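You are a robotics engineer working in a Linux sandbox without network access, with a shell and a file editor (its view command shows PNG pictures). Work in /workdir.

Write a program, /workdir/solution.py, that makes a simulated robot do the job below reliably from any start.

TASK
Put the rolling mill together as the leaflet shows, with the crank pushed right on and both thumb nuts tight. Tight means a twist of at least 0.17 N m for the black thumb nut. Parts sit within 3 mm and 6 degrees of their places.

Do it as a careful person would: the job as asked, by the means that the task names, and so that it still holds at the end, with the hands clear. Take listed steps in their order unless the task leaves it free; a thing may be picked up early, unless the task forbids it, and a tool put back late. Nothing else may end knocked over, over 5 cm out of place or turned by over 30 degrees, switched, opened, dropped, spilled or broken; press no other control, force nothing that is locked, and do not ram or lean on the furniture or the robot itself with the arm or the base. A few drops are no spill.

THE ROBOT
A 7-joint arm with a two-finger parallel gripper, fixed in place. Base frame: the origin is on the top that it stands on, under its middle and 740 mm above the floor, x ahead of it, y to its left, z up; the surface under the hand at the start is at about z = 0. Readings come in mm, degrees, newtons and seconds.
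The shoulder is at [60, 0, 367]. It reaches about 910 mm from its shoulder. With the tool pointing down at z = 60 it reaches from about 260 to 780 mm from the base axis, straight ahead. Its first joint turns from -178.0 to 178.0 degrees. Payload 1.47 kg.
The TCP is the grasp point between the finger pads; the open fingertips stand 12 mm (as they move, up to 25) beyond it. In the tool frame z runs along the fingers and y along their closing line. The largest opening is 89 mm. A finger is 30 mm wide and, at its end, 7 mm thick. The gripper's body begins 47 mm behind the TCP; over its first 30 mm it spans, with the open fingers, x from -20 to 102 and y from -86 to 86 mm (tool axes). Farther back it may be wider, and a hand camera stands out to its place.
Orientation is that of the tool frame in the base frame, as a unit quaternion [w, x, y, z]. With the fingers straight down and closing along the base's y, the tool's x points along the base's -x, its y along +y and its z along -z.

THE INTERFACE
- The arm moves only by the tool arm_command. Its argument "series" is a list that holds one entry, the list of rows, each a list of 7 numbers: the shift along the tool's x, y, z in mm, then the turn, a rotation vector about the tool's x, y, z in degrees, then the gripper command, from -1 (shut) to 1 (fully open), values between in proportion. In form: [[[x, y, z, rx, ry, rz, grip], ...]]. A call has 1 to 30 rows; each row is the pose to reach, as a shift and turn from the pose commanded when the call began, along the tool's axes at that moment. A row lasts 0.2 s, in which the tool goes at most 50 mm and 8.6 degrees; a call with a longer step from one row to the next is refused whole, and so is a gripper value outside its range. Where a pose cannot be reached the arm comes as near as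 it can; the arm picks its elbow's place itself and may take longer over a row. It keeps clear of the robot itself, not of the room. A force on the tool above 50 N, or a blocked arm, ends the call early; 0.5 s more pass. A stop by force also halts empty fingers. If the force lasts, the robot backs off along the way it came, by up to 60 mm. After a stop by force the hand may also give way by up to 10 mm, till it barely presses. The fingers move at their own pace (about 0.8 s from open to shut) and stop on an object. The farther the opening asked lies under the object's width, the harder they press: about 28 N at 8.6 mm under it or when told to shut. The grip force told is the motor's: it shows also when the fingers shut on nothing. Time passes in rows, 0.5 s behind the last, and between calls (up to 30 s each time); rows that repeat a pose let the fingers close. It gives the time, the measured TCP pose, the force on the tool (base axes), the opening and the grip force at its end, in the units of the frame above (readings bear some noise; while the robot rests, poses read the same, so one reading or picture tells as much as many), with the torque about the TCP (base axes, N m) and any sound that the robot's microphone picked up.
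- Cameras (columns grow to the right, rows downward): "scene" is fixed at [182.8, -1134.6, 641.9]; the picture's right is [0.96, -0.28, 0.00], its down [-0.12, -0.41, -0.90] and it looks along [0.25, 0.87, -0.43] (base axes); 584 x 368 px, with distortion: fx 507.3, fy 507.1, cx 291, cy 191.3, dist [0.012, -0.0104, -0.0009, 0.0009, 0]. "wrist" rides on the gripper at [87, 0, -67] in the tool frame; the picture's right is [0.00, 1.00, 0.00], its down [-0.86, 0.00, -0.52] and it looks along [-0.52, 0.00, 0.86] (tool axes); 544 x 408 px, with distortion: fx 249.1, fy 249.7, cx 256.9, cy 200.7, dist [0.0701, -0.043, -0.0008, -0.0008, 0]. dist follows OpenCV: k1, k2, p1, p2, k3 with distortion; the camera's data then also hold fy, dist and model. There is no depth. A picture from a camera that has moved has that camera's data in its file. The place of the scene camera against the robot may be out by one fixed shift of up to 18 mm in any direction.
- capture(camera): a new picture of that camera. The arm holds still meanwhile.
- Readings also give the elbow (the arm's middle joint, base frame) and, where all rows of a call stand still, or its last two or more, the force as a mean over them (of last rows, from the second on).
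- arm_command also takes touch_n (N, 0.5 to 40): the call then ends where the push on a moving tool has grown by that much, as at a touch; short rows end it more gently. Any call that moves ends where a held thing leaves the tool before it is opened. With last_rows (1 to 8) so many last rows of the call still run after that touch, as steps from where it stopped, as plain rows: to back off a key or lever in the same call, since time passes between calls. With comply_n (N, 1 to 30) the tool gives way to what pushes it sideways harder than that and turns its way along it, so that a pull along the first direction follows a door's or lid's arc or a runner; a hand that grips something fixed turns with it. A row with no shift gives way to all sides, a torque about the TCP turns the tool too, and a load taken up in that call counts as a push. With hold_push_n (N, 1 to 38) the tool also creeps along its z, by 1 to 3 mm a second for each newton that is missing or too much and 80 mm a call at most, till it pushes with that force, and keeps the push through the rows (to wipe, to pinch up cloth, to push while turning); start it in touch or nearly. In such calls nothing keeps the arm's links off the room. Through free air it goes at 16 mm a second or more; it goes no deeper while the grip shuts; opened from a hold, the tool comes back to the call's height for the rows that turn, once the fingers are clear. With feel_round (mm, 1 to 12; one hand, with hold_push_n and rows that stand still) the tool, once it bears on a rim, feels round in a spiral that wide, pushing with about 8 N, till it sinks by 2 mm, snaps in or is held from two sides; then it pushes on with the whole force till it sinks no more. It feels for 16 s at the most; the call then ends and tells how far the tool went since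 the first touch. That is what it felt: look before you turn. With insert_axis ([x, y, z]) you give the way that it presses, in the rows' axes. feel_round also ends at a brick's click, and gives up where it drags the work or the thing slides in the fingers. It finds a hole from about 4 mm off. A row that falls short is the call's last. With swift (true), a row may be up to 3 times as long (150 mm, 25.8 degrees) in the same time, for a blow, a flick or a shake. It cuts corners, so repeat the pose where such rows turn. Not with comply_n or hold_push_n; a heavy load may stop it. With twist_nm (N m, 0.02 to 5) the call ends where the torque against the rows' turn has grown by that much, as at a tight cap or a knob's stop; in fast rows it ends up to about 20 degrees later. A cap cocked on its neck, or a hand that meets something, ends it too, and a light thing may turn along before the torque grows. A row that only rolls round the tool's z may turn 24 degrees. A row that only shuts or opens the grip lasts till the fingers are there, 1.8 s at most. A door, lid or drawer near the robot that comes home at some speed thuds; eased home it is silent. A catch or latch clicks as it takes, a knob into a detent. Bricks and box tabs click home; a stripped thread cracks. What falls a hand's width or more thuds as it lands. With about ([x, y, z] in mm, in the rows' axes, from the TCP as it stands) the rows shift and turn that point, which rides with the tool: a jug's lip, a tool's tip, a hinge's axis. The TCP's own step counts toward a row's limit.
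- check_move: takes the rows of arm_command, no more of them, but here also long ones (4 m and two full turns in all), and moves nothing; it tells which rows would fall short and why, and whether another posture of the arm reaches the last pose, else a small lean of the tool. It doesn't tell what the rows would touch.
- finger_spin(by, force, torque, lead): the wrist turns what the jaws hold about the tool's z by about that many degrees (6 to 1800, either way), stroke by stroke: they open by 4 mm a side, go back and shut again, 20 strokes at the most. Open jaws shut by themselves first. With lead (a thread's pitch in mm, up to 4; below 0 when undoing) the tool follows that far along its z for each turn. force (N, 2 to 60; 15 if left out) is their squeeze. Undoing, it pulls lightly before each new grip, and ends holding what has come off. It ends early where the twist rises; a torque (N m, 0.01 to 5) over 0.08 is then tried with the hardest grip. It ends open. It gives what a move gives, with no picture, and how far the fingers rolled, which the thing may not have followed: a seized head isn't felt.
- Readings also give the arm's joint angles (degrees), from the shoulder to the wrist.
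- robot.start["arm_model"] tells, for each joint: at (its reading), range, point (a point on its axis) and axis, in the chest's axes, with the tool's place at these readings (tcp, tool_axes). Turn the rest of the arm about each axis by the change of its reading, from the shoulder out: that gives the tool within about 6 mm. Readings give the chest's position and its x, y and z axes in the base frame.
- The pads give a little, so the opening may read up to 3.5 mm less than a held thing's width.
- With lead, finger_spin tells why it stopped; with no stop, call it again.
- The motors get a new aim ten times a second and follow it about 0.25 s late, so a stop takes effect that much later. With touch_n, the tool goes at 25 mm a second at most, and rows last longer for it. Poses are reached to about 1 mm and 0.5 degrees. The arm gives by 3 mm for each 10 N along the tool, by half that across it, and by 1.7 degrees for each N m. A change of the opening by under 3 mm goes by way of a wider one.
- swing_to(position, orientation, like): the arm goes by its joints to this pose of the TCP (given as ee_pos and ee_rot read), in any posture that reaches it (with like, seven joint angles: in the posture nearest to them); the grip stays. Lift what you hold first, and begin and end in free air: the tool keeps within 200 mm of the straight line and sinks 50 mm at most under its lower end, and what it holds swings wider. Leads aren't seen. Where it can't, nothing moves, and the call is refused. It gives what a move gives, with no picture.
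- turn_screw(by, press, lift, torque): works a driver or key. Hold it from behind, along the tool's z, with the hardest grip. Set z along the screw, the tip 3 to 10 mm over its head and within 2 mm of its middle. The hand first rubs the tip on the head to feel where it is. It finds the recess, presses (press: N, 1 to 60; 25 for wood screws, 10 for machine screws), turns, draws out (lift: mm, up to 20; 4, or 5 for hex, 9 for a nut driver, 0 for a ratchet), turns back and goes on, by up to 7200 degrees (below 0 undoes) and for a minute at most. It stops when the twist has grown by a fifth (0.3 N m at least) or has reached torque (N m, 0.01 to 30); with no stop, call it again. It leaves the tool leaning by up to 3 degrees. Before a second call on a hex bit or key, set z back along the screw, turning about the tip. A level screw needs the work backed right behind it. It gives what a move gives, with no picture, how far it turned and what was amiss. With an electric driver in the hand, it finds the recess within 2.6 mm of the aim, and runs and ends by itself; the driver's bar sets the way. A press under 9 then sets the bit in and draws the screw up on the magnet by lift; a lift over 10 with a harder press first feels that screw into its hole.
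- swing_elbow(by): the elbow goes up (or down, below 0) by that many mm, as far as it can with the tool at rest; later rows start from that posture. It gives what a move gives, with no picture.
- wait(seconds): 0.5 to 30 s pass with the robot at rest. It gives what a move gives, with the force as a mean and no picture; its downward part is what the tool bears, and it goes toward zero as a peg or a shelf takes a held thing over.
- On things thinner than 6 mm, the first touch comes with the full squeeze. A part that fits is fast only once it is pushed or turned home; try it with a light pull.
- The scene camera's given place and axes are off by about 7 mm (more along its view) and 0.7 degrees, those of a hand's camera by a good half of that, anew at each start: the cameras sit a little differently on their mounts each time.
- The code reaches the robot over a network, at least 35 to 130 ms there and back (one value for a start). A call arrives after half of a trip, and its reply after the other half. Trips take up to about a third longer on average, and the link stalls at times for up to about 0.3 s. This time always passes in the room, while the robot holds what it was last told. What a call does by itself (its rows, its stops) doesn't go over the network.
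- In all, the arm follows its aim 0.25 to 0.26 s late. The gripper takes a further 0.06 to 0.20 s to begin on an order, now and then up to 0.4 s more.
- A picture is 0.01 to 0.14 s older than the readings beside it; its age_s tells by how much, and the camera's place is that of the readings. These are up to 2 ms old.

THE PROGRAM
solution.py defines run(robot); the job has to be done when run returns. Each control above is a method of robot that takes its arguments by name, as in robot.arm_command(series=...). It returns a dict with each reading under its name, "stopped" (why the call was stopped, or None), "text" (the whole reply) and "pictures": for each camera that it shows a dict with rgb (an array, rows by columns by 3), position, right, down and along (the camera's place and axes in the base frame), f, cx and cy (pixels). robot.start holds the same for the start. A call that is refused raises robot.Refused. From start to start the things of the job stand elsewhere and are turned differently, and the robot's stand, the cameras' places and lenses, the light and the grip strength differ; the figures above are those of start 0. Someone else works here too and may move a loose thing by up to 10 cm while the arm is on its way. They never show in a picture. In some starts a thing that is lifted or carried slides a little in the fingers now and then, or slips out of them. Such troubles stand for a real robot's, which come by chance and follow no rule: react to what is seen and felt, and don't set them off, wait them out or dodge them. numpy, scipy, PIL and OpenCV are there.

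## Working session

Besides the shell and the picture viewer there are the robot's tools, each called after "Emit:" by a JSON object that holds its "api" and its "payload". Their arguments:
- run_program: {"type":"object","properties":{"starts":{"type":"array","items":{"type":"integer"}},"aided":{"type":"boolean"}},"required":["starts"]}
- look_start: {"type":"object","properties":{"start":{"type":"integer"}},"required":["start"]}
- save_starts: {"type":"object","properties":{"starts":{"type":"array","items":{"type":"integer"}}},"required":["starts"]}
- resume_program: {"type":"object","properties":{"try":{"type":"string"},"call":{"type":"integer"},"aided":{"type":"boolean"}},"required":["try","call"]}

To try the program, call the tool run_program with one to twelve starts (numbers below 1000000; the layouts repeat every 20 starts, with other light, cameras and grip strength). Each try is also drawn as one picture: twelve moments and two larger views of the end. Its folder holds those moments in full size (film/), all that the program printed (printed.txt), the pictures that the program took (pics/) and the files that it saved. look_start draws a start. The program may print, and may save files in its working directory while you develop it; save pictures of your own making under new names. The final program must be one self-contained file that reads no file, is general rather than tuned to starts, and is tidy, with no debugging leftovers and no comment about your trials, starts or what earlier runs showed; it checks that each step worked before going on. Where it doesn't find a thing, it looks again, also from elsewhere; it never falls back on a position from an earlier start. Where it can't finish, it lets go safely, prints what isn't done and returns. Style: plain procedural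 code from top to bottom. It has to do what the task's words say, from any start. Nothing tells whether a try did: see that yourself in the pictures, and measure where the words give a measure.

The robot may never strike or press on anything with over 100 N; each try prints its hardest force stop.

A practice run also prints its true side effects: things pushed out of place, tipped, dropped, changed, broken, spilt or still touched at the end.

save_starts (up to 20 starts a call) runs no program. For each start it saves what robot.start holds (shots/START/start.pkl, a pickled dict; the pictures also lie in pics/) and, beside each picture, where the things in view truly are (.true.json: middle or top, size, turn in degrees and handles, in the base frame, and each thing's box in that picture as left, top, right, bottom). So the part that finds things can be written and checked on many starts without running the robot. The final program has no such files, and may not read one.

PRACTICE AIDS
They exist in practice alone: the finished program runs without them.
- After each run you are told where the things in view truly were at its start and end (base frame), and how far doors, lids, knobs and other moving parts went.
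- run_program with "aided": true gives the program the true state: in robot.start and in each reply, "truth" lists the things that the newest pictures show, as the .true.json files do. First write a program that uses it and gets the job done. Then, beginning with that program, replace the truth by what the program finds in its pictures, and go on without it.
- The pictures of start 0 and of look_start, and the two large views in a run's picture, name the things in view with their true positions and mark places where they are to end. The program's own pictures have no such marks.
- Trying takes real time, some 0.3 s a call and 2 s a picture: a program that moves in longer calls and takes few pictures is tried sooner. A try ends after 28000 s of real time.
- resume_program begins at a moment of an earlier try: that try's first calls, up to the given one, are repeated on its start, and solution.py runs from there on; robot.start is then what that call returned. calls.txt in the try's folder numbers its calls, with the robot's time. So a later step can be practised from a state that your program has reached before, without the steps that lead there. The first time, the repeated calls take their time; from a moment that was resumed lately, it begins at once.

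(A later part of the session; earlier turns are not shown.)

```bash
cd /workdir && cat src/d_find.py src/f_look.py
```

```text
# ----------------------------------------------------------------- finding

WANTED = {"plate": 1, "guard": 1, "gear": 2, "handle": 1, "long roller": 1, "grooved roller": 1, "crank": 1,
          "bearing": 4, "pressure block": 2, "nut": 2}
BERTHS = {"roller tray": [(kind, shift(0, y, 28) @ turn(Z * yaw)) for kind in ("long roller", "grooved roller") for y in (34, 99) for yaw in (0, 180)],
          "gear tray": [("gear", shift(x, -40, 16)) for x in (-85, 0)]}
doubts = []


def merit_of(thing):
    return thing["merit"]


def inside(thing, points):
    return depth_in(MODELS[thing["kind"]]["solids"], carry(inverse(thing["pose"]), points))


def fixed_things():
    return [thing for thing in things if thing["kind"] not in WANTED or thing.get("seated")]


def floors_for(kind, place):
    """The heights at which a part may rest near a place: on the table, a tray or the mill."""
    heights, margin = {0, 8, 12} if "roller" in kind else {0, 8}, 40 if kind == "plate" else 15
    for thing in fixed_things():
        here = carry(inverse(thing["pose"]), place)[:2]
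        heights |= {round(thing["pose"][2, 3] + solid["high"][2]) for solid in MODELS[thing["kind"]]["solids"]
                    if np.all((here > solid["low"][:2] - margin) & (here < solid["high"][:2] + margin))}
    return np.array(sorted(heights))


def find_frame(pictures):
    grid, votes = vote(pictures, (400, 100), 640, 70, 8)
    blue = ndimage.uniform_filter(votes[..., PAINTS.index("blue")] ** 2, 11)
    place = grid[np.unravel_index(blue.argmax(), blue.shape)]
    views = best_views(pictures, place, 5)
    if blue.max() > 0.3 and views:
        pose = search("frame", place, views, [np.eye(4)], np.zeros(1), 28, 4)[0][1]
        return refine("frame", pose, views, ON_TABLE, (5, 3, 2, 1.5))


def plain_oblongs(pictures, length, width, count):
    """Poses of the best plain-coloured oblongs of that size on the table, clear of what is known."""
    grid, votes = vote(pictures, (400, 100), 640, 12, 8)
    plain = votes[..., 0] * (np.maximum(np.abs(grid[..., 0]) - 170, np.abs(grid[..., 1] - 45) - 205) > 0)
    for thing in things:
        plain *= inside(thing, grid) < -10
    offsets = np.stack(np.meshgrid(*[np.arange(-280, 281, 8)] * 2, indexing="ij"), -1)
    yaws, merits = np.arange(0, 180, 3), []
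    for yaw in yaws:
        out = (np.abs(offsets @ turn(Z * yaw)[:2, :2]) - (length / 2, width / 2)).max(-1)
        core, border = out < 0, (out >= 0) & (out < 30)
        merits.append(cv2.filter2D(plain, -1, core / core.sum() - 0.5 * border / border.sum(), borderType=cv2.BORDER_CONSTANT))
    merits = np.array(merits)
    for _ in range(count):
        k, i, j = np.unravel_index(merits.argmax(), merits.shape)
        yield shift(*grid[i, j, :2]) @ turn(Z * yaws[k])
        merits[:, np.linalg.norm(grid - grid[i, j], axis=2) < 0.8 * width] = -1


def find_easel(pictures):
    def best(starts):
        poses = [refine("leaflet", start, pictures, ON_TABLE, (10, 7, 4, 2, 1.5)) for start in starts]
        return max((dict(kind="easel", pose=pose, merit=agreement("leaflet", pose, pictures)) for pose in poses), key=merit_of)

    easel = best(place @ turn(Z * yaw) @ shift(y=-95) for place in plain_oblongs(pictures, 420, 190, 2) for yaw in (0, 180))
    return best(easel["pose"] @ shift(x, y) for x in range(-120, 121, 20) for y in (-12, 0, 12))


def find_trays(pictures, places):
    """Which tray lies at which of two places, and how it is turned."""
    fits = {}
    for (k, place), kind in itertools.product(enumerate(places), BERTHS):
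        views = best_views(pictures, place[:3, 3], 5, things)
        poses = [refine(kind, place @ turn(Z * yaw), views, ON_TABLE, (8, 5, 3, 1.5)) for yaw in (0, 90, 180, 270)]
        trials = [dict(kind=kind, pose=pose, merit=agreement(kind, pose, views, things)) for pose in poses]
        log("tray", k, kind, np.round([t["merit"] for t in trials], 2))  #dev
        fits[k, kind] = max(trials, key=merit_of)
    return max(([fits[k, "roller tray"], fits[1 - k, "gear tray"]] for k in (0, 1)), key=lambda pair: sum(map(merit_of, pair)))


def paint_spots(pictures, middle, reach, screens):
    """For each paint, the places where the pictures agree on a patch of it, the clearest first."""
    layers = [vote(pictures, middle, reach, height, 4, screens) for height in (12, 28, 50, 100, 142)]
    spots = {}
    for k, paint in enumerate(PAINTS[1:], 1):
        width = {"blue": 7, "yellow": 2.5}.get(paint, 1.3)
        strength = np.array([ndimage.gaussian_filter(votes[..., k] ** 2, width) for _, votes in layers])
        strength -= 1.5 * ndimage.grey_opening(strength.max(0), int(4 * width + 10))
        best = strength.max(0)
        peaks = np.argwhere((best == ndimage.maximum_filter(best, int(4 * width + 3))) & (best > 0.05))
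        spots[paint] = [(best[i, j], layers[strength[:, i, j].argmax()][0][i, j])
                        for i, j in sorted(peaks.tolist(), key=lambda peak: -best[tuple(peak)])]
    return spots


def paint_share(kind, pose, pictures, screens):
    model = MODELS[kind]
    points, values = carry(pose, model["core"]), [[0]]
    for picture in pictures:
        pixels = project(picture, points)
        seen = in_view(picture, pixels) & ~screened(points, eye_of(picture), screens)
        values.append(sample(paints(picture), pixels, cv2.INTER_NEAREST)[seen, PAINTS.index(model["paint"])] / 255)
    return np.concatenate(values).mean()


def sunk(thing):
    """How deep a thing would stick in the table or a tray."""
    corners = carry(thing["pose"], MODELS[thing["kind"]]["corners"])
    floors = [8 * (inside(tray, corners * (1, 1, 0) + 4 * Z) > 2) for tray in things if "tray" in tray["kind"]]
    return max((floor - corners[:, 2]).max() for floor in [0, *floors])


def alike(a, b):
    """Whether two guesses are much the same."""
    return a["kind"] == b["kind"] and np.linalg.norm(centre_of(a) - centre_of(b)) < 15 and abs(a["pose"][2, 2] - b["pose"][2, 2]) < 0.5


def mistrust(thing):
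    return min(0.24, 0.08 * sum(alike(thing, doubted) for doubted in doubts)) + 0.03 * max(0, sunk(thing) - 3)


def judge(kind, pose, pictures, screens):
    """A thing refined from a first guess, with how well the pictures bear it out."""
    pose = refine(kind, pose, pictures, screens=screens)
    edges, paint = agreement(kind, pose, pictures, screens), paint_share(kind, pose, pictures, screens)
    if kind == "long roller":
        edges *= min(1, 0.5 + 2 * agreement("long shaft", pose, pictures, screens))
    thing = dict(kind=kind, pose=pose, merit=edges * min(1, 0.4 + 1.5 * paint), views=pictures, sure=False)
    thing.update(edges=edges, paint=paint)  #dev
    thing["merit"] -= mistrust(thing)
    return thing


FLIPS = [turn(180 * axis) for axis in (X, Y, Z)]
NUDGES = [turn(6 * a * axis) @ shift(*3 * a * np.roll(axis, 1)) for axis in (X, Y, Z) for a in BOTH]


def settle(guess, rivals, screens):
    """Of a guess, its rivals, its look-alikes and the poses near them, the one that explains most of the pictures."""
    kind, views, pose = guess["kind"], guess["views"], guess["pose"]
    middle = shift(*MODELS[kind]["middle"])
    for changes in (NUDGES, FLIPS, NUDGES):
        poses = [refine(kind, pose @ middle @ change @ inverse(middle), views, spreads=(4, 2.5, 1.5, 1), screens=screens) for change in changes]
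        pose = max([pose, *rivals, *poses], key=lambda pose: proof(kind, pose, views, screens, 0.35 + mistrust(dict(kind=kind, pose=pose))))
        rivals = []
    return judge(kind, pose, views, screens)


def overlap(thing, others):
    points = carry(thing["pose"], MODELS[thing["kind"]]["skin"])
    near = [o for o in others if np.linalg.norm(centre_of(o) - centre_of(thing)) < MODELS[o["kind"]]["radius"] + MODELS[thing["kind"]]["radius"]]
    return any(max(inside(o, points).max(), inside(thing, carry(o["pose"], MODELS[o["kind"]]["skin"])).max()) > 4.5
               or np.linalg.norm(centre_of(o) - centre_of(thing)) < 15 for o in near)


def leanings(kind):
    """The ways a part may lie, also with one side up on a tray's edge."""
    model, rests = MODELS[kind], []
    for rest in model["rests"]:
        upright = abs(rest[2, 2]) > 0.999
        sides = range(0, max(1, model["period"]) if upright else 360, 60 if upright else 90)
        rests += [rest] + [turn(carry(turn(Z * side), X * 18)) @ rest for side in sides if model["radius"] < 45]
    return rests


def find_parts(pictures, wanted, middle, reach, closely=0, hints=()):
    """Look round a place for parts of the wanted kinds, besides the known things; the likeliest come first.
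    Closely is the number of patches to try in all ways of leaning, in place of a quick look at many."""
    screens = [t for t in fixed_things() if "tray" not in t["kind"]]
    spots, guesses = paint_spots(pictures, middle, reach, screens), []
    for kind in wanted:
        model = MODELS[kind]
        taken = screens + [t for t in things if t["kind"] in WANTED]
        free = [place for _, place in spots[model["paint"]]
                if place[0] > 0 and all(inside(t, place) < (0 if closely else -4) for t in taken)]
        free = sorted(free[:2 * closely], key=lambda place: np.linalg.norm(place - middle))[:closely] or free[:{"dark": 16, "bronze": 9}.get(model["paint"], 4)]
        starts = [*hints] + [tray["pose"] @ berth for tray in things for k, berth in BERTHS.get(tray["kind"], ()) if k == kind]
        for place in free:
            views = best_views(pictures, place, 4, screens)
            rests, pitch = (leanings(kind), 2.25) if closely else (model["rests"], 3)
            found = views and search(kind, place, views, rests, floors_for(kind, place), 18 if kind in ("plate", "guard") else 9, pitch)
            guesses += [judge(kind, pose, pictures if closely else views, screens) for score, pose in found[:6 if closely else 2] if score > 0.1]
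        for pose in starts:
            views = pictures if closely else best_views(pictures, centre_of(dict(kind=kind, pose=pose)), 4, screens)
            guesses.append(judge(kind, pose, views, screens))
    chosen = []
    for guess in sorted(guesses, key=merit_of, reverse=True):
        if guess["merit"] > 0.25 and not overlap(guess, things + chosen):
            rivals = [other["pose"] for other in guesses
                      if other["kind"] == guess["kind"] and other["merit"] > guess["merit"] - 0.2 and overlap(other, [guess])]
            often = sum(other["kind"] == guess["kind"] for other in chosen) > WANTED[guess["kind"]]
            settled = guess if often else settle(guess, rivals, screens)
            chosen.append(guess if overlap(settled, things + chosen) else settled)
    return sorted(chosen, key=merit_of, reverse=True)


# ----------------------------------------------------------------- looking

def snap():
    """A new picture. The camera's place also shows the steady offset of the tool's readings."""
    picture = make_picture(now["robot"].capture(camera="wrist")["pictures"]["wrist"], now["gap"])
    tool = picture["told"] @ inverse(LENS_ON_TOOL)
    now["bias"] = now["bias"] + 0.15 * (now["tool"] - tool)[:3, 3]
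    now["tool"] = tool
    return picture


ARCS = [(370, -90, range(-72, 79, 25)), (600, 0, range(70, -71, -20))]


def sweep(radius, twist, azimuths):
    """Pictures of the table from an arc that passes above the leaflet."""
    pictures = []
    for azimuth in azimuths:
        pose = upright_tool(azimuth, radius, 322, twist)
        travel(pose, posture_at(pose))
        pictures.append(snap())
    return pictures


def look_at(target, distance, earlier=(), apart=70):
    """Take a picture of a place from near by, from another side than the earlier pictures."""
    outward, screens = azimuth_of(target), [t for t in things if np.linalg.norm(centre_of(t) - target) > 12]
    around = target + 14 * np.vstack([np.eye(3), -np.eye(3)[:2]])
    poses, costs = [], []
    for bearing, slant, far in itertools.product(range(-150, 151, 30), (31.1, 47, -28), (1, 1.35)):
        lens = shift(*target) @ turn(Z * (outward + bearing)) @ turn(Y * (180 + slant)) @ turn(Z * -90) @ shift(z=-distance * far)
        sides = [angle_between((eye_of(p) - target)[:2], (lens[:3, 3] - target)[:2]) for p in earlier]
        poses.append(lens @ inverse(LENS_ON_TOOL))
        costs.append(differ(poses[-1], now["aim"])[1] / 40 + 6 * (far - 1) + {31.1: 0, 47: 1.5, -28: 2}[slant]
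                     + max(0, apart - min(sides, default=apart)) / 8 + 2 * screened(around, lens[:3, 3], screens).sum())
    joints, reached = postures(poses)
    reached &= np.abs(joints[:, 0]) < 92
    costs = np.array(costs) + np.abs(joints[:, 6] - now["joints"][6]) / 100 + shunned(np.array(poses)) + np.maximum(joints[:, 3] - 150, 0) / 5
    gap = now["gap"] if now["held"] else FULL_OPENING
    for k in np.flatnonzero(reached)[np.argsort(costs[reached])]:
        if room(poses[k][None], joints[k][None], gap, things, now["held"])[0] > 18:
            travel(poses[k], joints[k], None if now["held"] else gap)
            return snap()
    raise Trouble("no free view")


def views_of(place, count, distance, apart):
    """Pictures of a place from several sides."""
    views = []
    for _ in range(count):
        views.append(look_at(place, distance, views, apart))
    return views
```

```bash
cd /workdir && cat src/e_arm.py src/g_plan.py
```

```text
# --------------------------------------------------------------------- arm

class Trouble(Exception):
    """A step could not be done as planned."""


awkward = []


def shunned(tools):
    """A cost for tool poses like those that have given trouble."""
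    costs = np.zeros(tools.shape[:-2])
    for tool in awkward:
        near = np.linalg.norm(tools[..., :3, 3] - tool[:3, 3], axis=-1) < STAND_OFF + 25
        costs += 4 * (near & (np.sum(tools[..., :3, :3] * tool[:3, :3], (-2, -1)) > 2.85))
    return costs


def reading(reply):
    """Keep what a reply tells about the arm."""
    w, x, y, z = reply["ee_rot"]
    tool = shift(*reply["ee_pos"] - now["bias"])
    tool[:3, :3] = Rotation.from_quat([x, y, z, w]).as_matrix()
    now.update(tool=tool, gap=reply["finger_gap"], joints=np.array(reply["joint angles"], float), elbow=reply["elbow"],
               force=np.array(reply.get("mean force", reply["ft_force"]), float), stopped=reply["stopped"])
    now["thuds"] += "thud" in reply["text"]
    return reply


def arm_poses(joints):
    """For rows of joint angles: the tool's poses, and each joint's point and axis."""
    arm = now["arm"]
    chain = np.tile(now["chest"], (len(joints), 1, 1))
    points, axes = [], []
    for i, (point, axis) in enumerate(zip(np.array(arm["point"]), unit(arm["axis"]))):
        points.append(chain[:, :3, :3] @ point + chain[:, :3, 3])
        axes.append(chain[:, :3, :3] @ axis)
        link = np.tile(np.eye(4), (len(joints), 1, 1))
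        link[:, :3, :3] = Rotation.from_rotvec(np.outer(joints[:, i] - arm["at"][i], axis), degrees=True).as_matrix()
        link[:, :3, 3] = point - link[:, :3, :3] @ point
        chain = chain @ link
    tool = shift(*arm["tcp"])
    tool[:3, :3] = np.transpose(arm["tool_axes"])
    return chain @ tool, np.stack(points, 1), np.stack(axes, 1)


def postures(poses, seed=None):
    """Joint angles for tool poses, with the elbow up, and whether each is reached with room to spare."""
    poses = np.asarray(poses)
    low, high = np.transpose(now["arm"]["range"]) + np.array([[8, 5, 110, 40, 60, 25, 7], [-8, -5, -110, -4, -60, -25, -7]])
    if seed is None:
        wrist = poses[:, :3, 3] - 247 * poses[:, :3, 2] - now["shoulder"]
        bearing = np.degrees(np.arctan2(wrist[:, 1], wrist[:, 0]))
        joints = np.tile([0.0, 15, 0, 110, 0, 55, 0], (len(poses), 1))
        joints[:, 0] = bearing
        facing = np.degrees(np.arctan2(poses[:, 1, 0] + poses[:, 0, 1], poses[:, 0, 0] - poses[:, 1, 1]))
        joints[:, 6] = (bearing - facing + 180) % 360 - 180
    else:
        joints = np.array(np.broadcast_to(seed, (len(poses), 7)))
    for _ in range(24):
        joints = np.clip(joints, low, high)
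        tools, points, axes = arm_poses(joints)
        twist = Rotation.from_matrix(poses[:, :3, :3] @ tools[:, :3, :3].transpose(0, 2, 1)).as_rotvec()
        miss = np.c_[poses[:, :3, 3] - tools[:, :3, 3], 250 * twist]
        if np.abs(miss).max() < 0.2:
            break
        rates = np.concatenate([np.cross(axes, tools[:, None, :3, 3] - points), 250 * axes], 2)
        stiffness = np.where((joints <= low) | (joints >= high), 1e3, [1, 1, 8, 1, 1, 1, 1]) * 60.0
        normal = rates @ rates.transpose(0, 2, 1) + stiffness[:, :, None] * np.eye(7)
        step = np.degrees(np.linalg.solve(normal, rates @ miss[:, :, None])[:, :, 0])
        joints = joints + step / np.maximum(1, np.abs(step).max(1, keepdims=True) / 25)
    return np.clip(joints, low, high), np.abs(miss).max(1) < 1.5


def posture_at(pose):
    return postures([pose])[0][0]


def room(poses, joints, gap, others, held=None, most=25.0):
    """For each tool pose, how far arm, hand and held part stay from the table and other things, up to a limit."""
    poses = np.asarray(poses)
    bodies = [(hand_model(round(gap)), poses)] + ([(MODELS[held["kind"]], poses @ held["grip"])] if held else [])
    least = np.full(len(poses), float(most))
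    for model, at in bodies:
        least = np.minimum(least, (at[:, 2, :3] @ model["corners"].T).min(1) + at[:, 2, 3])
        for thing in others:
            least = np.minimum(least, distances(model, at, MODELS[thing["kind"]], thing["pose"], float(most)))
    if joints is None:
        return least
    _, points, axes = arm_poses(joints)
    balls = [(poses[:, :3, 3] - back * poses[:, :3, 2], 48) for back in (200, 247)]
    balls += [(points[:, 4] - back * axes[:, 4], 62) for back in (0, 60, 120, 180, 240, 300)]
    for centres, radius in balls:
        least = np.minimum(least, centres[:, 2] - radius)
        for thing in others:
            if thing["kind"] in ("frame", "easel", "guard", "stand"):
                least = np.minimum(least, -inside(thing, centres) - radius)
    return least


def between(a, b, pace=46.0, turning=8.0):
    """Poses on the straight way from a to b, a row apart."""
    step = inverse(a) @ b
    n = max(1, int(np.ceil(max(np.linalg.norm(step[:3, 3]) / pace, np.linalg.norm(turn_of(step)) / turning))))
    return [a @ part_of(step, k / n) for k in range(1, n + 1)]


def follow(poses, opening=None, **options):
    """Send the tool through poses, one a row. True if it got to the last one."""
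    if opening is not None:
        now["opening"] = opening
    grip = float(np.clip(2 * now["opening"] / FULL_OPENING - 1, -1, 1))
    while poses:
        steps = [inverse(now["aim"]) @ pose for pose in poses[:30]]
        steps = list(itertools.takewhile(lambda step: np.linalg.norm(turn_of(step)) < 150, steps))
        rows = [[*map(float, step[:3, 3]), *map(float, turn_of(step)), grip] for step in steps]
        reading(now["robot"].arm_command(series=[rows], **options))
        now["aim"], poses = poses[len(steps) - 1], poses[len(steps):]
        slipped = now["held"] and abs(now["gap"] - now["held"]["gap"]) > 4
        if now["stopped"] or slipped or "hold_push_n" in options:
            now["aim"] = now["tool"]
        if slipped:
            raise Trouble("it slipped in the fingers or out of them")
        if now["stopped"]:
            return False
    now["aim"] = now["aim"] @ part_of(inverse(now["aim"]) @ now["tool"], 0.3)
    return True


def straight(goal, opening=None, pace=46.0, **options):
    return follow(between(now["aim"], goal, pace), opening, **options)


def azimuth_of(point):
    return np.degrees(np.arctan2(*(point[:2] - now["shoulder"][:2])[::-1]))


def raised(pose, joints, height):
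    """The posture with the tool lifted to a height, and drawn in from the ends of its reach."""
    out = (pose[:3, 3] - now["shoulder"]) * (1, 1, 0)
    lift = max(0, height - pose[2, 3])
    move = unit(out) * np.clip(np.clip(np.linalg.norm(out), 290, 700) - np.linalg.norm(out), -lift / 3, lift / 2) + lift * Z
    return postures([shift(*move) @ pose], joints)[0][0]


def way_through(stops):
    """Postures a row apart on the way through the given ones, and the tool's poses at them."""
    fine = np.vstack([np.linspace(a, b, 60, endpoint=False) for a, b in zip(stops, stops[1:])] + [stops[-1]])
    tools = arm_poses(fine)[0]
    steps = inverse(tools[:-1]) @ tools[1:]
    rows = np.maximum(np.linalg.norm(steps[:, :3, 3], axis=1) / 45, np.degrees(Rotation.from_matrix(steps[:, :3, :3]).magnitude()) / 7.8)
    clock = np.r_[0, np.cumsum(rows + 1e-9)]
    times = np.linspace(0, clock[-1], int(np.ceil(clock[-1])) + 1)
    joints = np.transpose([np.interp(times, clock, angle) for angle in fine.T])
    return joints, arm_poses(joints)[0]


def route(goal, joints, opening=None):
    """Take the tool to a pose by the lowest way that is free."""
    start, gap = now["aim"], now["opening"] if opening is None else opening
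    gap = now["gap"] if now["held"] else gap
    first = posture_at(start)
    need = min(20, room([start, goal], np.array([first, joints]), gap, things, now["held"]).min() - 1.5)
    near = np.linalg.norm((goal - start)[:2, 3]) < 130
    best = None
    for height in [0] * int(near) + [190, 250, 320, 380, 440]:
        way, poses = way_through([first, raised(start, first, height), raised(goal, joints, height), joints])
        least = room(np.vstack([poses, arm_poses((way[1:] + way[:-1]) / 2)[0]]), np.vstack([way, (way[1:] + way[:-1]) / 2]), gap, things, now["held"]).min()
        if best is None or least > best[0]:
            best = least, poses
        if least >= need:
            break
    least, poses = best
    if least < min(need, 4):
        awkward.append(goal)
        raise Trouble("no free way")
    before, after, n = inverse(poses[0]) @ start, inverse(poses[-1]) @ goal, len(poses) - 1
    if not follow([poses[k] @ part_of(before, 1 - k / n) @ part_of(after, k / n) for k in range(1, n + 1)], opening):
        awkward.append(goal)
        raise Trouble(f"stopped on the way: {now['stopped']}")


def upright_tool(azimuth, radius, height, twist):
    """The tool pointing down; with no twist its camera is on the side away from the robot."""
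    return shift(*now["shoulder"][:2], height) @ turn(Z * azimuth) @ shift(radius) @ turn(Z * twist) @ turn(X * 180)


def take_posture():
    """Rise above everything and swing the arm into its elbow-up posture."""
    log("POSTURE", now["joints"].round())  #dev
    if now["tool"][2, 3] > 280:
        straight(shift(z=max(0, 420 - now["tool"][2, 3])) @ now["aim"])
    else:
        joints = raised(now["aim"], posture_at(now["aim"]), 420)
        route(arm_poses(joints[None])[0][0], joints)
    for radius in (320, 420, 520) if now["tool"][2, 3] > 370 else ():
        pose = upright_tool(np.clip(azimuth_of(now["tool"][:3, 3]) + 5, -75, 75), radius, 420, 0)
        x, y, z, w = Rotation.from_matrix(pose[:3, :3]).as_quat()
        try:
            reading(now["robot"].swing_to(position=pose[:3, 3].tolist(), orientation=[w, x, y, z], like=posture_at(pose).tolist()))
        except now["robot"].Refused:
            log("  refused", radius)  #dev
            continue
        now["aim"] = now["tool"]
        break


def travel(goal, joints, opening=None):
    """Take the tool to a pose, and keep the elbow up."""
    if abs(now["joints"][2]) > 56:
        take_posture()
    route(goal, joints, opening)
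    if differ(now["tool"], goal)[0] > 6:
        log("SHORT", np.round(differ(now["tool"], goal), 1), now["joints"].round(), joints.round())  #dev
        now["aim"] = now["tool"]
        take_posture()
        route(goal, joints, opening)
    if differ(now["tool"], goal)[0] > 6:
        now["aim"] = now["tool"]
        awkward.append(goal)
        raise Trouble("the arm falls short")
    sag = arm_poses(joints[None])[1][0, 3, 2] - now["elbow"][2]
    if sag > 30:
        reading(now["robot"].swing_elbow(by=float(sag)))
        log(f"  ELBOW {sag:.0f} -> {arm_poses(joints[None])[1][0, 3, 2] - now['elbow'][2]:.0f} {np.round(differ(now['tool'], goal), 1)} {now['stopped']}")  #dev


def begin(robot):
    """Note the arm's build and where it stands."""
    chest = shift(*robot.start["chest position"])
    chest[:3, :3] = np.transpose(robot.start["chest axes"])
    arm = robot.start["arm_model"]
    now.update(robot=robot, arm=arm, chest=chest, shoulder=carry(chest, arm["point"][0]), opening=FULL_OPENING, held=None, retreat=[], thuds=0)
    reading(robot.start)
    now["aim"] = now["tool"]


# ------------------------------------------------------------------ grasps

# Where a part can be pinched: middle, closing line, width, and how much less it is liked.
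HOLDS = {
    "bearing": [((0, 0, 22), X, 24, 0), ((0, 0, 12), X, 24, 1), ((0, 0, 16), Y, 34, 2)] + [((6 * a, 0, 21), Y, 34, 2.5) for a in BOTH],
    "pressure block": [((0, 0, 7), X, 24, 0), ((0, 0, 7), Y, 34, 2), ((0, 0, 6), Z, 12, 3)],
    "long roller": [((-4, 0, 0), Y, 30, 0)],
    "grooved roller": [((-7, 0, 0), Y, 30, 0)],
    "guard": [((-1, 0, 94), Y, 44, 0), ((0, 0, 90), X, 19, 2), ((0, 0, 14), Y, 44, 3)],
    "plate": [((0, 0, 6), Y, 36, 0), ((40, 35, 6), X, 22, 3), ((40, -35, 6), X, 22, 3)],
    "nut": [((0, 0, 10.5), Y, 25, 0), ((0, 0, 8), Y, 25, 1.5), ((0, 0, 7.5), Z, 15, 3)],
    "gear": [((0, 0, 6.5), Y, 48, 0)],
    "handle": [((0, 0, 30), Y, 15, 0), ((0, 0, 46), X, 56, 2)] + [((0, 0, 6.5), carry(turn(Z * a), X), 33, 2) for a in range(0, 180, 30)],
    "crank": [((0, 0, 0), X, 25, 2), ((22, 0, -39.7), Z, 14, 3)] + [((3, 0, 0), carry(turn(X * a), Y), 22, 0) for a in range(-36, 37, 18)],
}
# Where that middle lies on the pads: how far from their end, how far aside, and how much less it is liked.
PAD_SPOTS = [(7, 0, 0), (4, 0, 0.5)] + [(deep, aside * a, cost) for a in BOTH for deep, aside, cost in
                                        ((6, 6, 0.6), (3, 7, 1.3), (4.5, 10, 1.5), (3, 12, 3))]
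ROUND = {"long roller": X, "grooved roller": X, "nut": Z, "gear": Z}


def make_choice(kind, tools, widths, costs, rough=False):
    """A choice of grasps: the tool's poses in a part's own axes, the widths held and the costs; only those where the hand fits round it."""
    tools, widths, costs = np.array(tools), np.array(widths), np.array(costs, float)
    fits = np.isfinite(costs)
    for width in set(widths):
        fits[widths == width] &= distances(hand_model(width + 3), tools[widths == width], MODELS[kind], np.eye(4), 3) > 0.5
    return dict(tools=tools[fits], widths=widths[fits], costs=costs[fits], rough=rough)


@functools.cache
def grasps(kind):
    tools, widths, costs = [], [], []
    for (middle, closing, width, cost), side, (deep, aside, more) in itertools.product(HOLDS[kind], BOTH, PAD_SPOTS):
        square = shift(*middle)
        ahead = X if closing[2] else -Z
        square[:3, :3] = np.transpose([np.cross(closing * side, ahead), closing * side, ahead])
        for angle in np.arange(0, 360, 10):
            tools.append(square @ turn(Y * angle) @ shift(aside, 0, deep - fingertip(width)))
            widths.append(width)
            costs.append(cost + more)
    return make_choice(kind, tools, widths, costs)


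def one_grasp(tool, width):
    return dict(tools=tool[None], widths=np.array([width]), costs=np.zeros(1), rough=False)


def rough_grasps(part):
    """Grasps that pinch a part from any side as it lies, for when none of its faces can be met squarely."""
    skin, middles = carry(part["pose"], MODELS[part["kind"]]["skin"]), {hold[0] for hold in HOLDS[part["kind"]]}
    tools, widths, costs = [], [], []
    for middle, yaw, lean in itertools.product(middles, range(0, 360, 15), range(-60, 61, 15)):
        square = shift(*carry(part["pose"], middle)) @ turn(Z * yaw) @ turn(Y * (180 + lean))
        for deep, aside, cost in PAD_SPOTS:
            points = carry(inverse(square), skin) - (aside, 0, deep)
            points = points[(np.abs(points[:, 0]) < 15) & (np.abs(points[:, 2] + 19) < 19)]
            low, high = (points[:, 1].min(), points[:, 1].max()) if len(points) else (0, 0)
            if 8 < high - low < 70:
                skew = angle_between(points[points[:, 1] > high - 1.5].mean(0) - points[points[:, 1] < low + 1.5].mean(0), Y)
                tools.append(inverse(part["pose"]) @ square @ shift(aside, (low + high) / 2, deep - fingertip(high - low)))
                widths.append(round(high - low))
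                costs.append(cost + (skew / 12) ** 2 if skew < 40 else np.inf)
    return make_choice(part["kind"], tools, widths, costs, rough=True)


def like_poses(kind, pose):
    """The poses in which a part looks and works the same."""
    step = 10 if "roller" in kind else MODELS[kind]["period"] or 10
    return [pose @ turn(ROUND.get(kind, Z) * angle) for angle in range(0, 360, step)]


def holds_at(kind, poses, way, others, choice=None, fall=0):
    """The table of a choice of grasps (rows) on a part at any of the poses (columns), with a first guess at their costs.
    The way lists the shifts that take the part clear of its place. Fall is how far above it the part may be let go."""
    choice = choice or grasps(kind)
    given = len(choice["tools"]) == 1
    tools = np.array(poses)[None] @ choice["tools"][:, None]
    along, places = tools[..., :3, 2], tools[..., :3, 3]
    lean = np.degrees(np.arccos(np.clip(-along[..., 2], -1, 1)))
    wrist = places - 247 * along - now["shoulder"]
    axial = np.sum(wrist * along, -1)
    stretch = np.hypot(axial, np.linalg.norm(wrist - axial[..., None] * along, axis=-1) - 76)
    facing = np.arctan2(tools[..., 1, 0] + tools[..., 0, 1], tools[..., 0, 0] - tools[..., 1, 1])
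    twist = np.abs((np.degrees(np.arctan2(wrist[..., 1], wrist[..., 0]) - facing) + 180) % 360 - 180)
    x, y, z, height = np.moveaxis(tools[..., 2, :], -1, 0)
    widths = choice["widths"][:, None]
    clear = height - [min(8, carry(pose, MODELS[kind]["corners"])[:, 2].min()) for pose in poses]
    clear += np.min([fingertip(widths) * z - 15 * abs(x) - (widths / 2 + 7) * abs(y), 103 * x - 56 * z - 3, -56 * x - 68 * z - 3], 0)
    rise = np.clip(2.5 - clear, 0, fall)
    tools[..., 2, 3] += rise
    costs = (lean / 30) ** 2 + (twist / 160) ** 4 + (np.maximum(stretch - 600, 0) / 35) ** 2 + rise / 3 + shunned(tools)
    costs[(lean > 66) | (twist > 167) | (stretch > 644) | (clear + rise < 1.2)] = np.inf
    return dict(kind=kind, poses=poses, way=way, others=others, choice=choice, tools=tools, guesses=costs,
                costs=costs.copy(), sifted=np.isinf(costs) | given, slack=1.5 * given, tried={})


def cramped(least):
    return np.where(least < 1.2, np.inf, np.maximum(0, 6 - least) ** 2 / 8)


def sift_holds(table, elsewhere):
    """Add to the guessed costs of the most promising entries how cramped the shut hand is."""
    rows, columns = np.nonzero(~table["sifted"])
    best = np.argpartition(table["costs"][rows, columns] + elsewhere[rows], min(150, len(rows) - 1))[:151]
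    widths = table["choice"]["widths"][rows[best]]
    for width in set(widths):
        entries = rows[best[widths == width]], columns[best[widths == width]]
        table["costs"][entries] += cramped(room(table["tools"][entries], None, width, table["others"], most=6))
        table["sifted"][entries] = True


def try_hold(table, row, column):
    """Check one entry of such a table for reach and room all the way in and out, and put its true cost in."""
    kind, tool = table["kind"], table["tools"][row, column]
    grip, width = inverse(table["choice"]["tools"][row]), table["choice"]["widths"][row]
    part = dict(kind=kind, pose=tool @ grip)
    drawn = [shift(*step) @ tool for step in [(0, 0, 0), *table["way"]]]
    backs = [tool @ shift(z=-back) for back in (0, 10, 25, 50, STAND_OFF)]
    joints, reached = postures(drawn + backs)
    openings = np.minimum(width + np.array([18, 11, 6]), FULL_OPENING)
    rooms = np.zeros(len(openings))
    if reached.all():
        rooms += [room(backs, joints[len(drawn):], opening, table["others"] + [part], most=10).min() for opening in openings]
    best = np.argmax(rooms + 0.05 * openings)
    least = min(rooms[best], room(drawn, joints[:len(drawn)], width, table["others"], most=10).min())
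    table["costs"][row, column] = table["guesses"][row, column] + cramped(least + table["slack"])
    if np.isinf(table["costs"][row, column]):
        table["costs"] += 0.4 * (np.einsum("rcij,ij->rc", table["tools"][..., :3, :3], tool[:3, :3]) > 2.98)
    table["tried"][row, column] = dict(pose=part["pose"], grip=grip, width=width, rough=table["choice"]["rough"],
                                       column=column, opening=openings[best], way=table["way"],
                                       clear_posture=joints[len(drawn) - 1], back_posture=joints[-1])


def choose_grasp(*tables):
    """The best grasp that works in all the tables: its entry in each of them, or None."""
    for _ in range(400):
        least = [tables[0]["choice"]["costs"]] + [table["costs"].min(1) for table in tables]
        totals = sum(least)
        if not np.isfinite(totals).any():
            break
        row = int(totals.argmin())
        entries = [(table, row, int(table["costs"][row].argmin())) for table in tables]
        unsifted = [k for k, (table, row, column) in enumerate(entries) if not table["sifted"][row, column]]
        untried = [entry for entry in entries if entry[1:] not in entry[0]["tried"]]
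        if unsifted:
            k = unsifted[-1]
            sift_holds(tables[k], sum(least[:k + 1] + least[k + 2:]))
        elif untried:
            try_hold(*untried[-1])
        else:
            return [dict(table["tried"][row, column], cost=totals[row]) for table, row, column in entries]
```

```bash
cd /workdir && cat src/h_work.py
```

```text
# ---------------------------------------------------------------- handling

def known(kind):
    return next(thing for thing in things if thing["kind"] == kind)


def besides(part):
    return [thing for thing in things if thing is not part]


def screens_for(part):
    held = [dict(kind=now["held"]["kind"], pose=now["tool"] @ now["held"]["grip"])] if now["held"] else []
    return [t for t in besides(part) if t["kind"] != "roller tray" or "roller" in part["kind"]] + held


def feel_toward(goal, outward, marks, force, beyond=5):
    """Move along a line to just beyond the goal, slowly at the marked distances from it, till the tool
    meets something. How far short of the goal it ends."""
    places, place = [], (now["aim"] - goal)[:3, 3] @ outward
    while place > -beyond:
        ahead = [mark + 2.5 for mark in marks if mark - 3 < place] or [place]
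        place = max(place - 45, min(place - 1.7, max(ahead)), -beyond)
        places.append(shift(*outward * place) @ goal)
    arrived = follow(places, touch_n=force)
    short = (now["tool"] - goal)[:3, 3] @ outward
    if not arrived:
        now["aim"] = shift(*outward * short) @ goal
    return short


def set_fingers(opening):
    follow([now["aim"]], opening)


def rested(kind, pose):
    """The pose put flat on what lies under it, if it nearly is; else None."""
    model = MODELS[kind]
    middle = carry(pose, model["middle"])
    for rest in model["rests"]:
        up = pose[:3, :3] @ rest[2, :3]
        if kind in ROUND:
            along, rise = pose[:3, :3] @ ROUND[kind], rest[2, :3] @ ROUND[kind]
            up = rise * along + np.sqrt(max(0, 1 - rise ** 2)) * unit(Z - along[2] * along)
        flat = shift(*middle) @ turn(unit(np.cross(up, Z)) * angle_between(up, Z)) @ shift(*-middle) @ pose
        drops = floors_for(kind, middle) - carry(flat, model["corners"])[:, 2].min()
        flat = shift(z=min(drops, key=abs)) @ flat
        if np.abs(carry(flat, model["corners"]) - carry(pose, model["corners"]))[:, 2].max() < 2.4 and up[2] > 0:
            return flat


def adopt(found, place, **marks):
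    """Take the likeliest of the parts found near a place into the known things."""
    part = max(found, key=lambda part: part["merit"] - np.linalg.norm((centre_of(part) - place)[:2]) / 1000, default=None)
    if part:
        part.update(marks)
        things.append(part)
    return part


def examine(part, hints=()):
    """Look from two sides at where a part was thought to be, and put what is found there in its stead."""
    kind, place = part["kind"], centre_of(part)
    try:
        views = views_of(place, 2, 150 + 1.2 * MODELS[kind]["radius"], 70)
    finally:
        things[:] = besides(part)
    note("examine", views[0]); note("examine2", views[1])  #dev
    found = find_parts(views, [kind], place, 120, closely=3, hints=[part["pose"], *hints])
    log("  examine", kind, place.round(), [(round(float(t["merit"]), 2), centre_of(t).round().tolist(), round(angle_between(t["pose"][:3, 2], Z))) for t in found[:3]])  #dev
    new = adopt([t for t in found if t["merit"] > 0.35], place, handled=part.get("handled"), examined=True)
    if new:
        new["sure"] = np.linalg.norm(centre_of(new) - place) < (45 if new["merit"] > 0.5 else 15)
    else:
        doubts.append(dict(part))
    return new


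def hunt(kind, place, hints=()):
    """Look from all sides round a place for a part that was dropped or moved there."""
    place = np.r_[place[:2], 25]
    views = views_of(place, 4, 290, 85)
    for view in views: note("hunt", view)  #dev
    found = find_parts(views, [kind], place, 240, closely=6, hints=hints)
    log("  hunt", kind, place.round(), [(round(float(t["merit"]), 2), centre_of(t).round().tolist(), round(angle_between(t["pose"][:3, 2], Z))) for t in found[:3]])  #dev
    return adopt([t for t in found if t["merit"] > 0.33], place, handled=True)


def confirm(part, picture):
    """Sharpen a part's pose with a new picture from near by."""
    kind, screens = part["kind"], screens_for(part)
    flat = rested(kind, part["pose"])
    pose = refine(kind, part["pose"] if flat is None else flat, [picture], ON_TABLE, (5, 3, 2, 1.5, 1), screens)
    distance = differ(pose, part["pose"])[0]
    if flat is None:
        pose = refine(kind, pose, [picture] + part["views"], LOOSE, (2, 1.5, 1, 1), screens)
    merit = agreement(kind, pose, [picture], screens, 0.4)
    log(f"  confirm flat={flat is not None} merit {merit:.2f} moved {distance:.1f} {np.round(differ(pose, part['pose']), 1)} tilt {angle_between(pose[:3, 2], Z):.0f}")  #dev
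    if merit < (0.42 if part.get("examined") else 0.5) or distance > 5:
        if merit > 0.2:
            doubts.append(dict(part))
        raise Trouble("it doesn't lie as it seemed to")
    part["pose"] = pose


def fit_in_hand(picture, pose, play):
    """How well, and in which pose, the held part fits a picture."""
    MODELS["fingers"] = make_model(finger_solids(now["gap"] + 1)[::2], spacing=9)
    kind, tool = now["held"]["kind"], now["tool"]
    views, screens = [dict(picture, free=np.ones_like(picture["free"]))], [dict(kind="fingers", pose=tool)]
    pose = refine(kind, pose, views, np.array(play), (4, 2.5, 1.5, 1, 1), screens, axes=tool[:3, :3], most=400)
    return agreement(kind, pose, views, screens, 0.3), pose


def measure_grip(picture):
    """Read from a picture how the part sits between the fingers, where it may have slid down."""
    part = now["held"]
    before = now["tool"] @ part["grip"]
    fits = [fit_in_hand(picture, shift(z=-drop) @ before, (0.15, 1, 0, 0, 0.2, 0)) for drop in range(11)]
    drop = np.argmax([merit - 0.05 * (k > 0) for k, (merit, _) in enumerate(fits)])
    merit, pose = fits[drop]
    log(f"  grip {merit:.2f} drop {drop}", np.round([f[0] for f in fits], 2) if drop else "", "SLID" * int(drop > 0))  #dev
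    part["grip"] = inverse(now["tool"]) @ pose
    if merit < min(0.4, 0.8 * part["merit"]):
        part["tries"] = np.inf
        raise Trouble("it has turned in the fingers")


def reach_for(part, hold):
    """Bring the open fingers round a part, after a last look at it. The tool's pose for the grasp."""
    like = inverse(part["pose"]) @ hold["pose"]
    travel(hold["pose"] @ inverse(hold["grip"]) @ shift(z=-STAND_OFF), hold["back_posture"], hold["opening"])
    part["sure"], now["retreat"] = False, [now["aim"]]
    picture = snap()
    note("before", picture)  #dev
    confirm(part, picture)
    tool = part["pose"] @ like @ inverse(hold["grip"])
    straight(tool @ shift(z=-24), pace=22)
    if feel_toward(tool, -tool[:3, 2], [], 6, 0) > 3:
        awkward.append(tool)
        raise Trouble("the fingers met something")
    return tool


def pick(part, hold):
    """Grasp a part and lift it clear."""
    tool = reach_for(part, hold)
    set_fingers(0)
    log(f"  grasp off {(inverse(tool) @ now['tool'])[:3, 3].round(1)} gap {now['gap']} of {hold['width']} force {now['force']}")  #dev
    if now["gap"] < 4 or not hold["rough"] and not -4.5 < now["gap"] - hold["width"] < 2.5:
        set_fingers(hold["opening"])
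        awkward.append(tool)
        doubts.append(dict(part))
        raise Trouble("the grasp missed")
    picture = snap()
    miss = (inverse(now["tool"]) @ tool)[:3, 3]
    things[:] = besides(part)
    part.update(grip=shift(miss[0], 0, miss[2]) @ hold["grip"], gap=now["gap"], width=hold["width"], handled=True, views=[],
                tries=np.inf if hold["rough"] else 0)
    now.update(held=part, retreat=[shift(*step) @ tool for step in hold["way"]])
    note("closed", picture)  #dev
    merit, pose = fit_in_hand(picture, now["tool"] @ part["grip"], (1, 1.5, 0, 0, 0.3, 0))
    log(f"  closed {merit:.2f} {((carry(pose, MODELS[part['kind']]['middle']) - carry(now['tool'] @ part['grip'], MODELS[part['kind']]['middle'])) @ now['tool'][:3, :3]).round(1)} {differ(pose, now['tool'] @ part['grip'])[1]:.1f}")  #dev
    part.update(grip=inverse(now["tool"]) @ pose, merit=merit)
    draw_back()


def draw_back():
    """Leave a tight place by the way that was noted on coming in."""
    way = [now["aim"], *now["retreat"]]
    follow([pose for a, b in zip(way, way[1:]) for pose in between(a, b, 20)])
    now["retreat"] = []


def let_go(hold):
    """Open the fingers and draw them back."""
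    part = now["held"]
    part["pose"] = now["tool"] @ part["grip"]
    things.append(part)
    now.update(held=None, retreat=[now["aim"] @ shift(z=-back) for back in (10, 22, 40, STAND_OFF)])
    set_fingers(hold["opening"])
    draw_back()


def present_grasp():
    return one_grasp(inverse(now["held"]["grip"]), now["held"]["width"])


def put_down(poses=()):
    """Set the held part down in one of the poses, or else wherever it can rest."""
    part = now["held"]
    rests = MODELS[part["kind"]]["rests"] + [now["tool"] @ part["grip"]]
    holds = poses and choose_grasp(set_downs(part, poses, present_grasp()))
    holds = holds or choose_grasp(set_downs(part, resting_poses(part, rests), present_grasp()))
    if not holds:
        raise Trouble("no place to put it down")
    tool = holds[0]["pose"] @ inverse(part["grip"])
    travel(shift(*LIFT[-1]) @ tool, holds[0]["clear_posture"])
    now["retreat"] = [now["aim"]]
    note("aside", snap())  #dev
    straight(shift(z=25) @ tool, pace=25)
    short = feel_toward(tool, Z, [10, 5, 0], 4, 8)
    log(f"  put down short {short:.1f} {bool(now['stopped'])} force {now['force']} tilt {angle_between(holds[0]['pose'][:3, 2], Z):.0f}")  #dev
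    let_go(holds[0])
    flat = rested(part["kind"], part["pose"])
    part.update(sure=flat is not None and flat[2, 2] > 0.99 and part["tries"] == 0, merit=1, examined=False)


def free_spots(part, count):
    """Level places on the table or a tray, in easy reach and far from all other things."""
    trays = [t for t in things if "tray" in t["kind"]]
    outline_points = np.vstack([carry(t["pose"], MODELS[t["kind"]]["corners"]) for t in trays + [known("frame")]])
    hull = ConvexHull(outline_points[:, :2]).equations
    spots = np.array([upright_tool(azimuth, radius, 4, 0)[:3, 3] for azimuth in range(-90, 91, 3) for radius in range(300, 601, 20)])
    on_tray = np.max([inside(t, spots) for t in trays], 0) > 0
    rim = np.min([np.abs((np.abs(carry(inverse(t["pose"]), spots)[:, :2]) - MODELS[t["kind"]]["half"][:2]).max(1)) for t in trays], 0)
    rim = np.where(on_tray, rim, np.minimum(rim, -(spots[:, :2] @ hull[:, :2].T + hull[:, 2]).max(1)))
    clear = np.full(len(spots), 130.0)
    for thing in besides(part):
        skin = carry(thing["pose"], MODELS[thing["kind"]]["skin"])
        skin = skin[skin[:, 2] > 9]
        if len(skin):
            clear = np.minimum(clear, np.where(inside(thing, spots + 10 * Z) > 0, 0, KDTree(skin[:, :2]).query(spots[:, :2])[0]))
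    merits = np.minimum(clear, rim - MODELS[part["kind"]]["half"][:2].max() + 95) - np.abs(np.linalg.norm((spots - now["shoulder"])[:, :2], axis=1) - 430) / 5
    merits[rim < 25] = -np.inf
    chosen = []
    for _ in range(count):
        best = merits.argmax()
        chosen.append(np.r_[spots[best, :2], 8 * on_tray[best]])
        merits[np.linalg.norm(spots - spots[best], axis=1) < 70] = -np.inf
    return chosen


LIFT = [Z * 20, Z * 60]


def resting_poses(part, attitudes):
    """Poses of a part on free spots, in each of the attitudes and turned every way."""
    model = MODELS[part["kind"]]
    return [shift(*spot) @ turn(Z * yaw) @ shift(*-carry(rest, model["middle"])[:2], -carry(rest, model["corners"])[:, 2].min()) @ rest
            for spot in free_spots(part, 2) for rest in attitudes for yaw in range(0, 360, 30)]


def set_downs(part, poses, choice=None):
    """The table of grasps for setting a part down in one of the poses; upright is liked best."""
    table = holds_at(part["kind"], poses, LIFT, besides(part), choice, fall=12)
    for name in ("costs", "guesses"):
        table[name] += [angle_between(pose[:3, 2], Z) / 3 for pose in poses]
    return table
```

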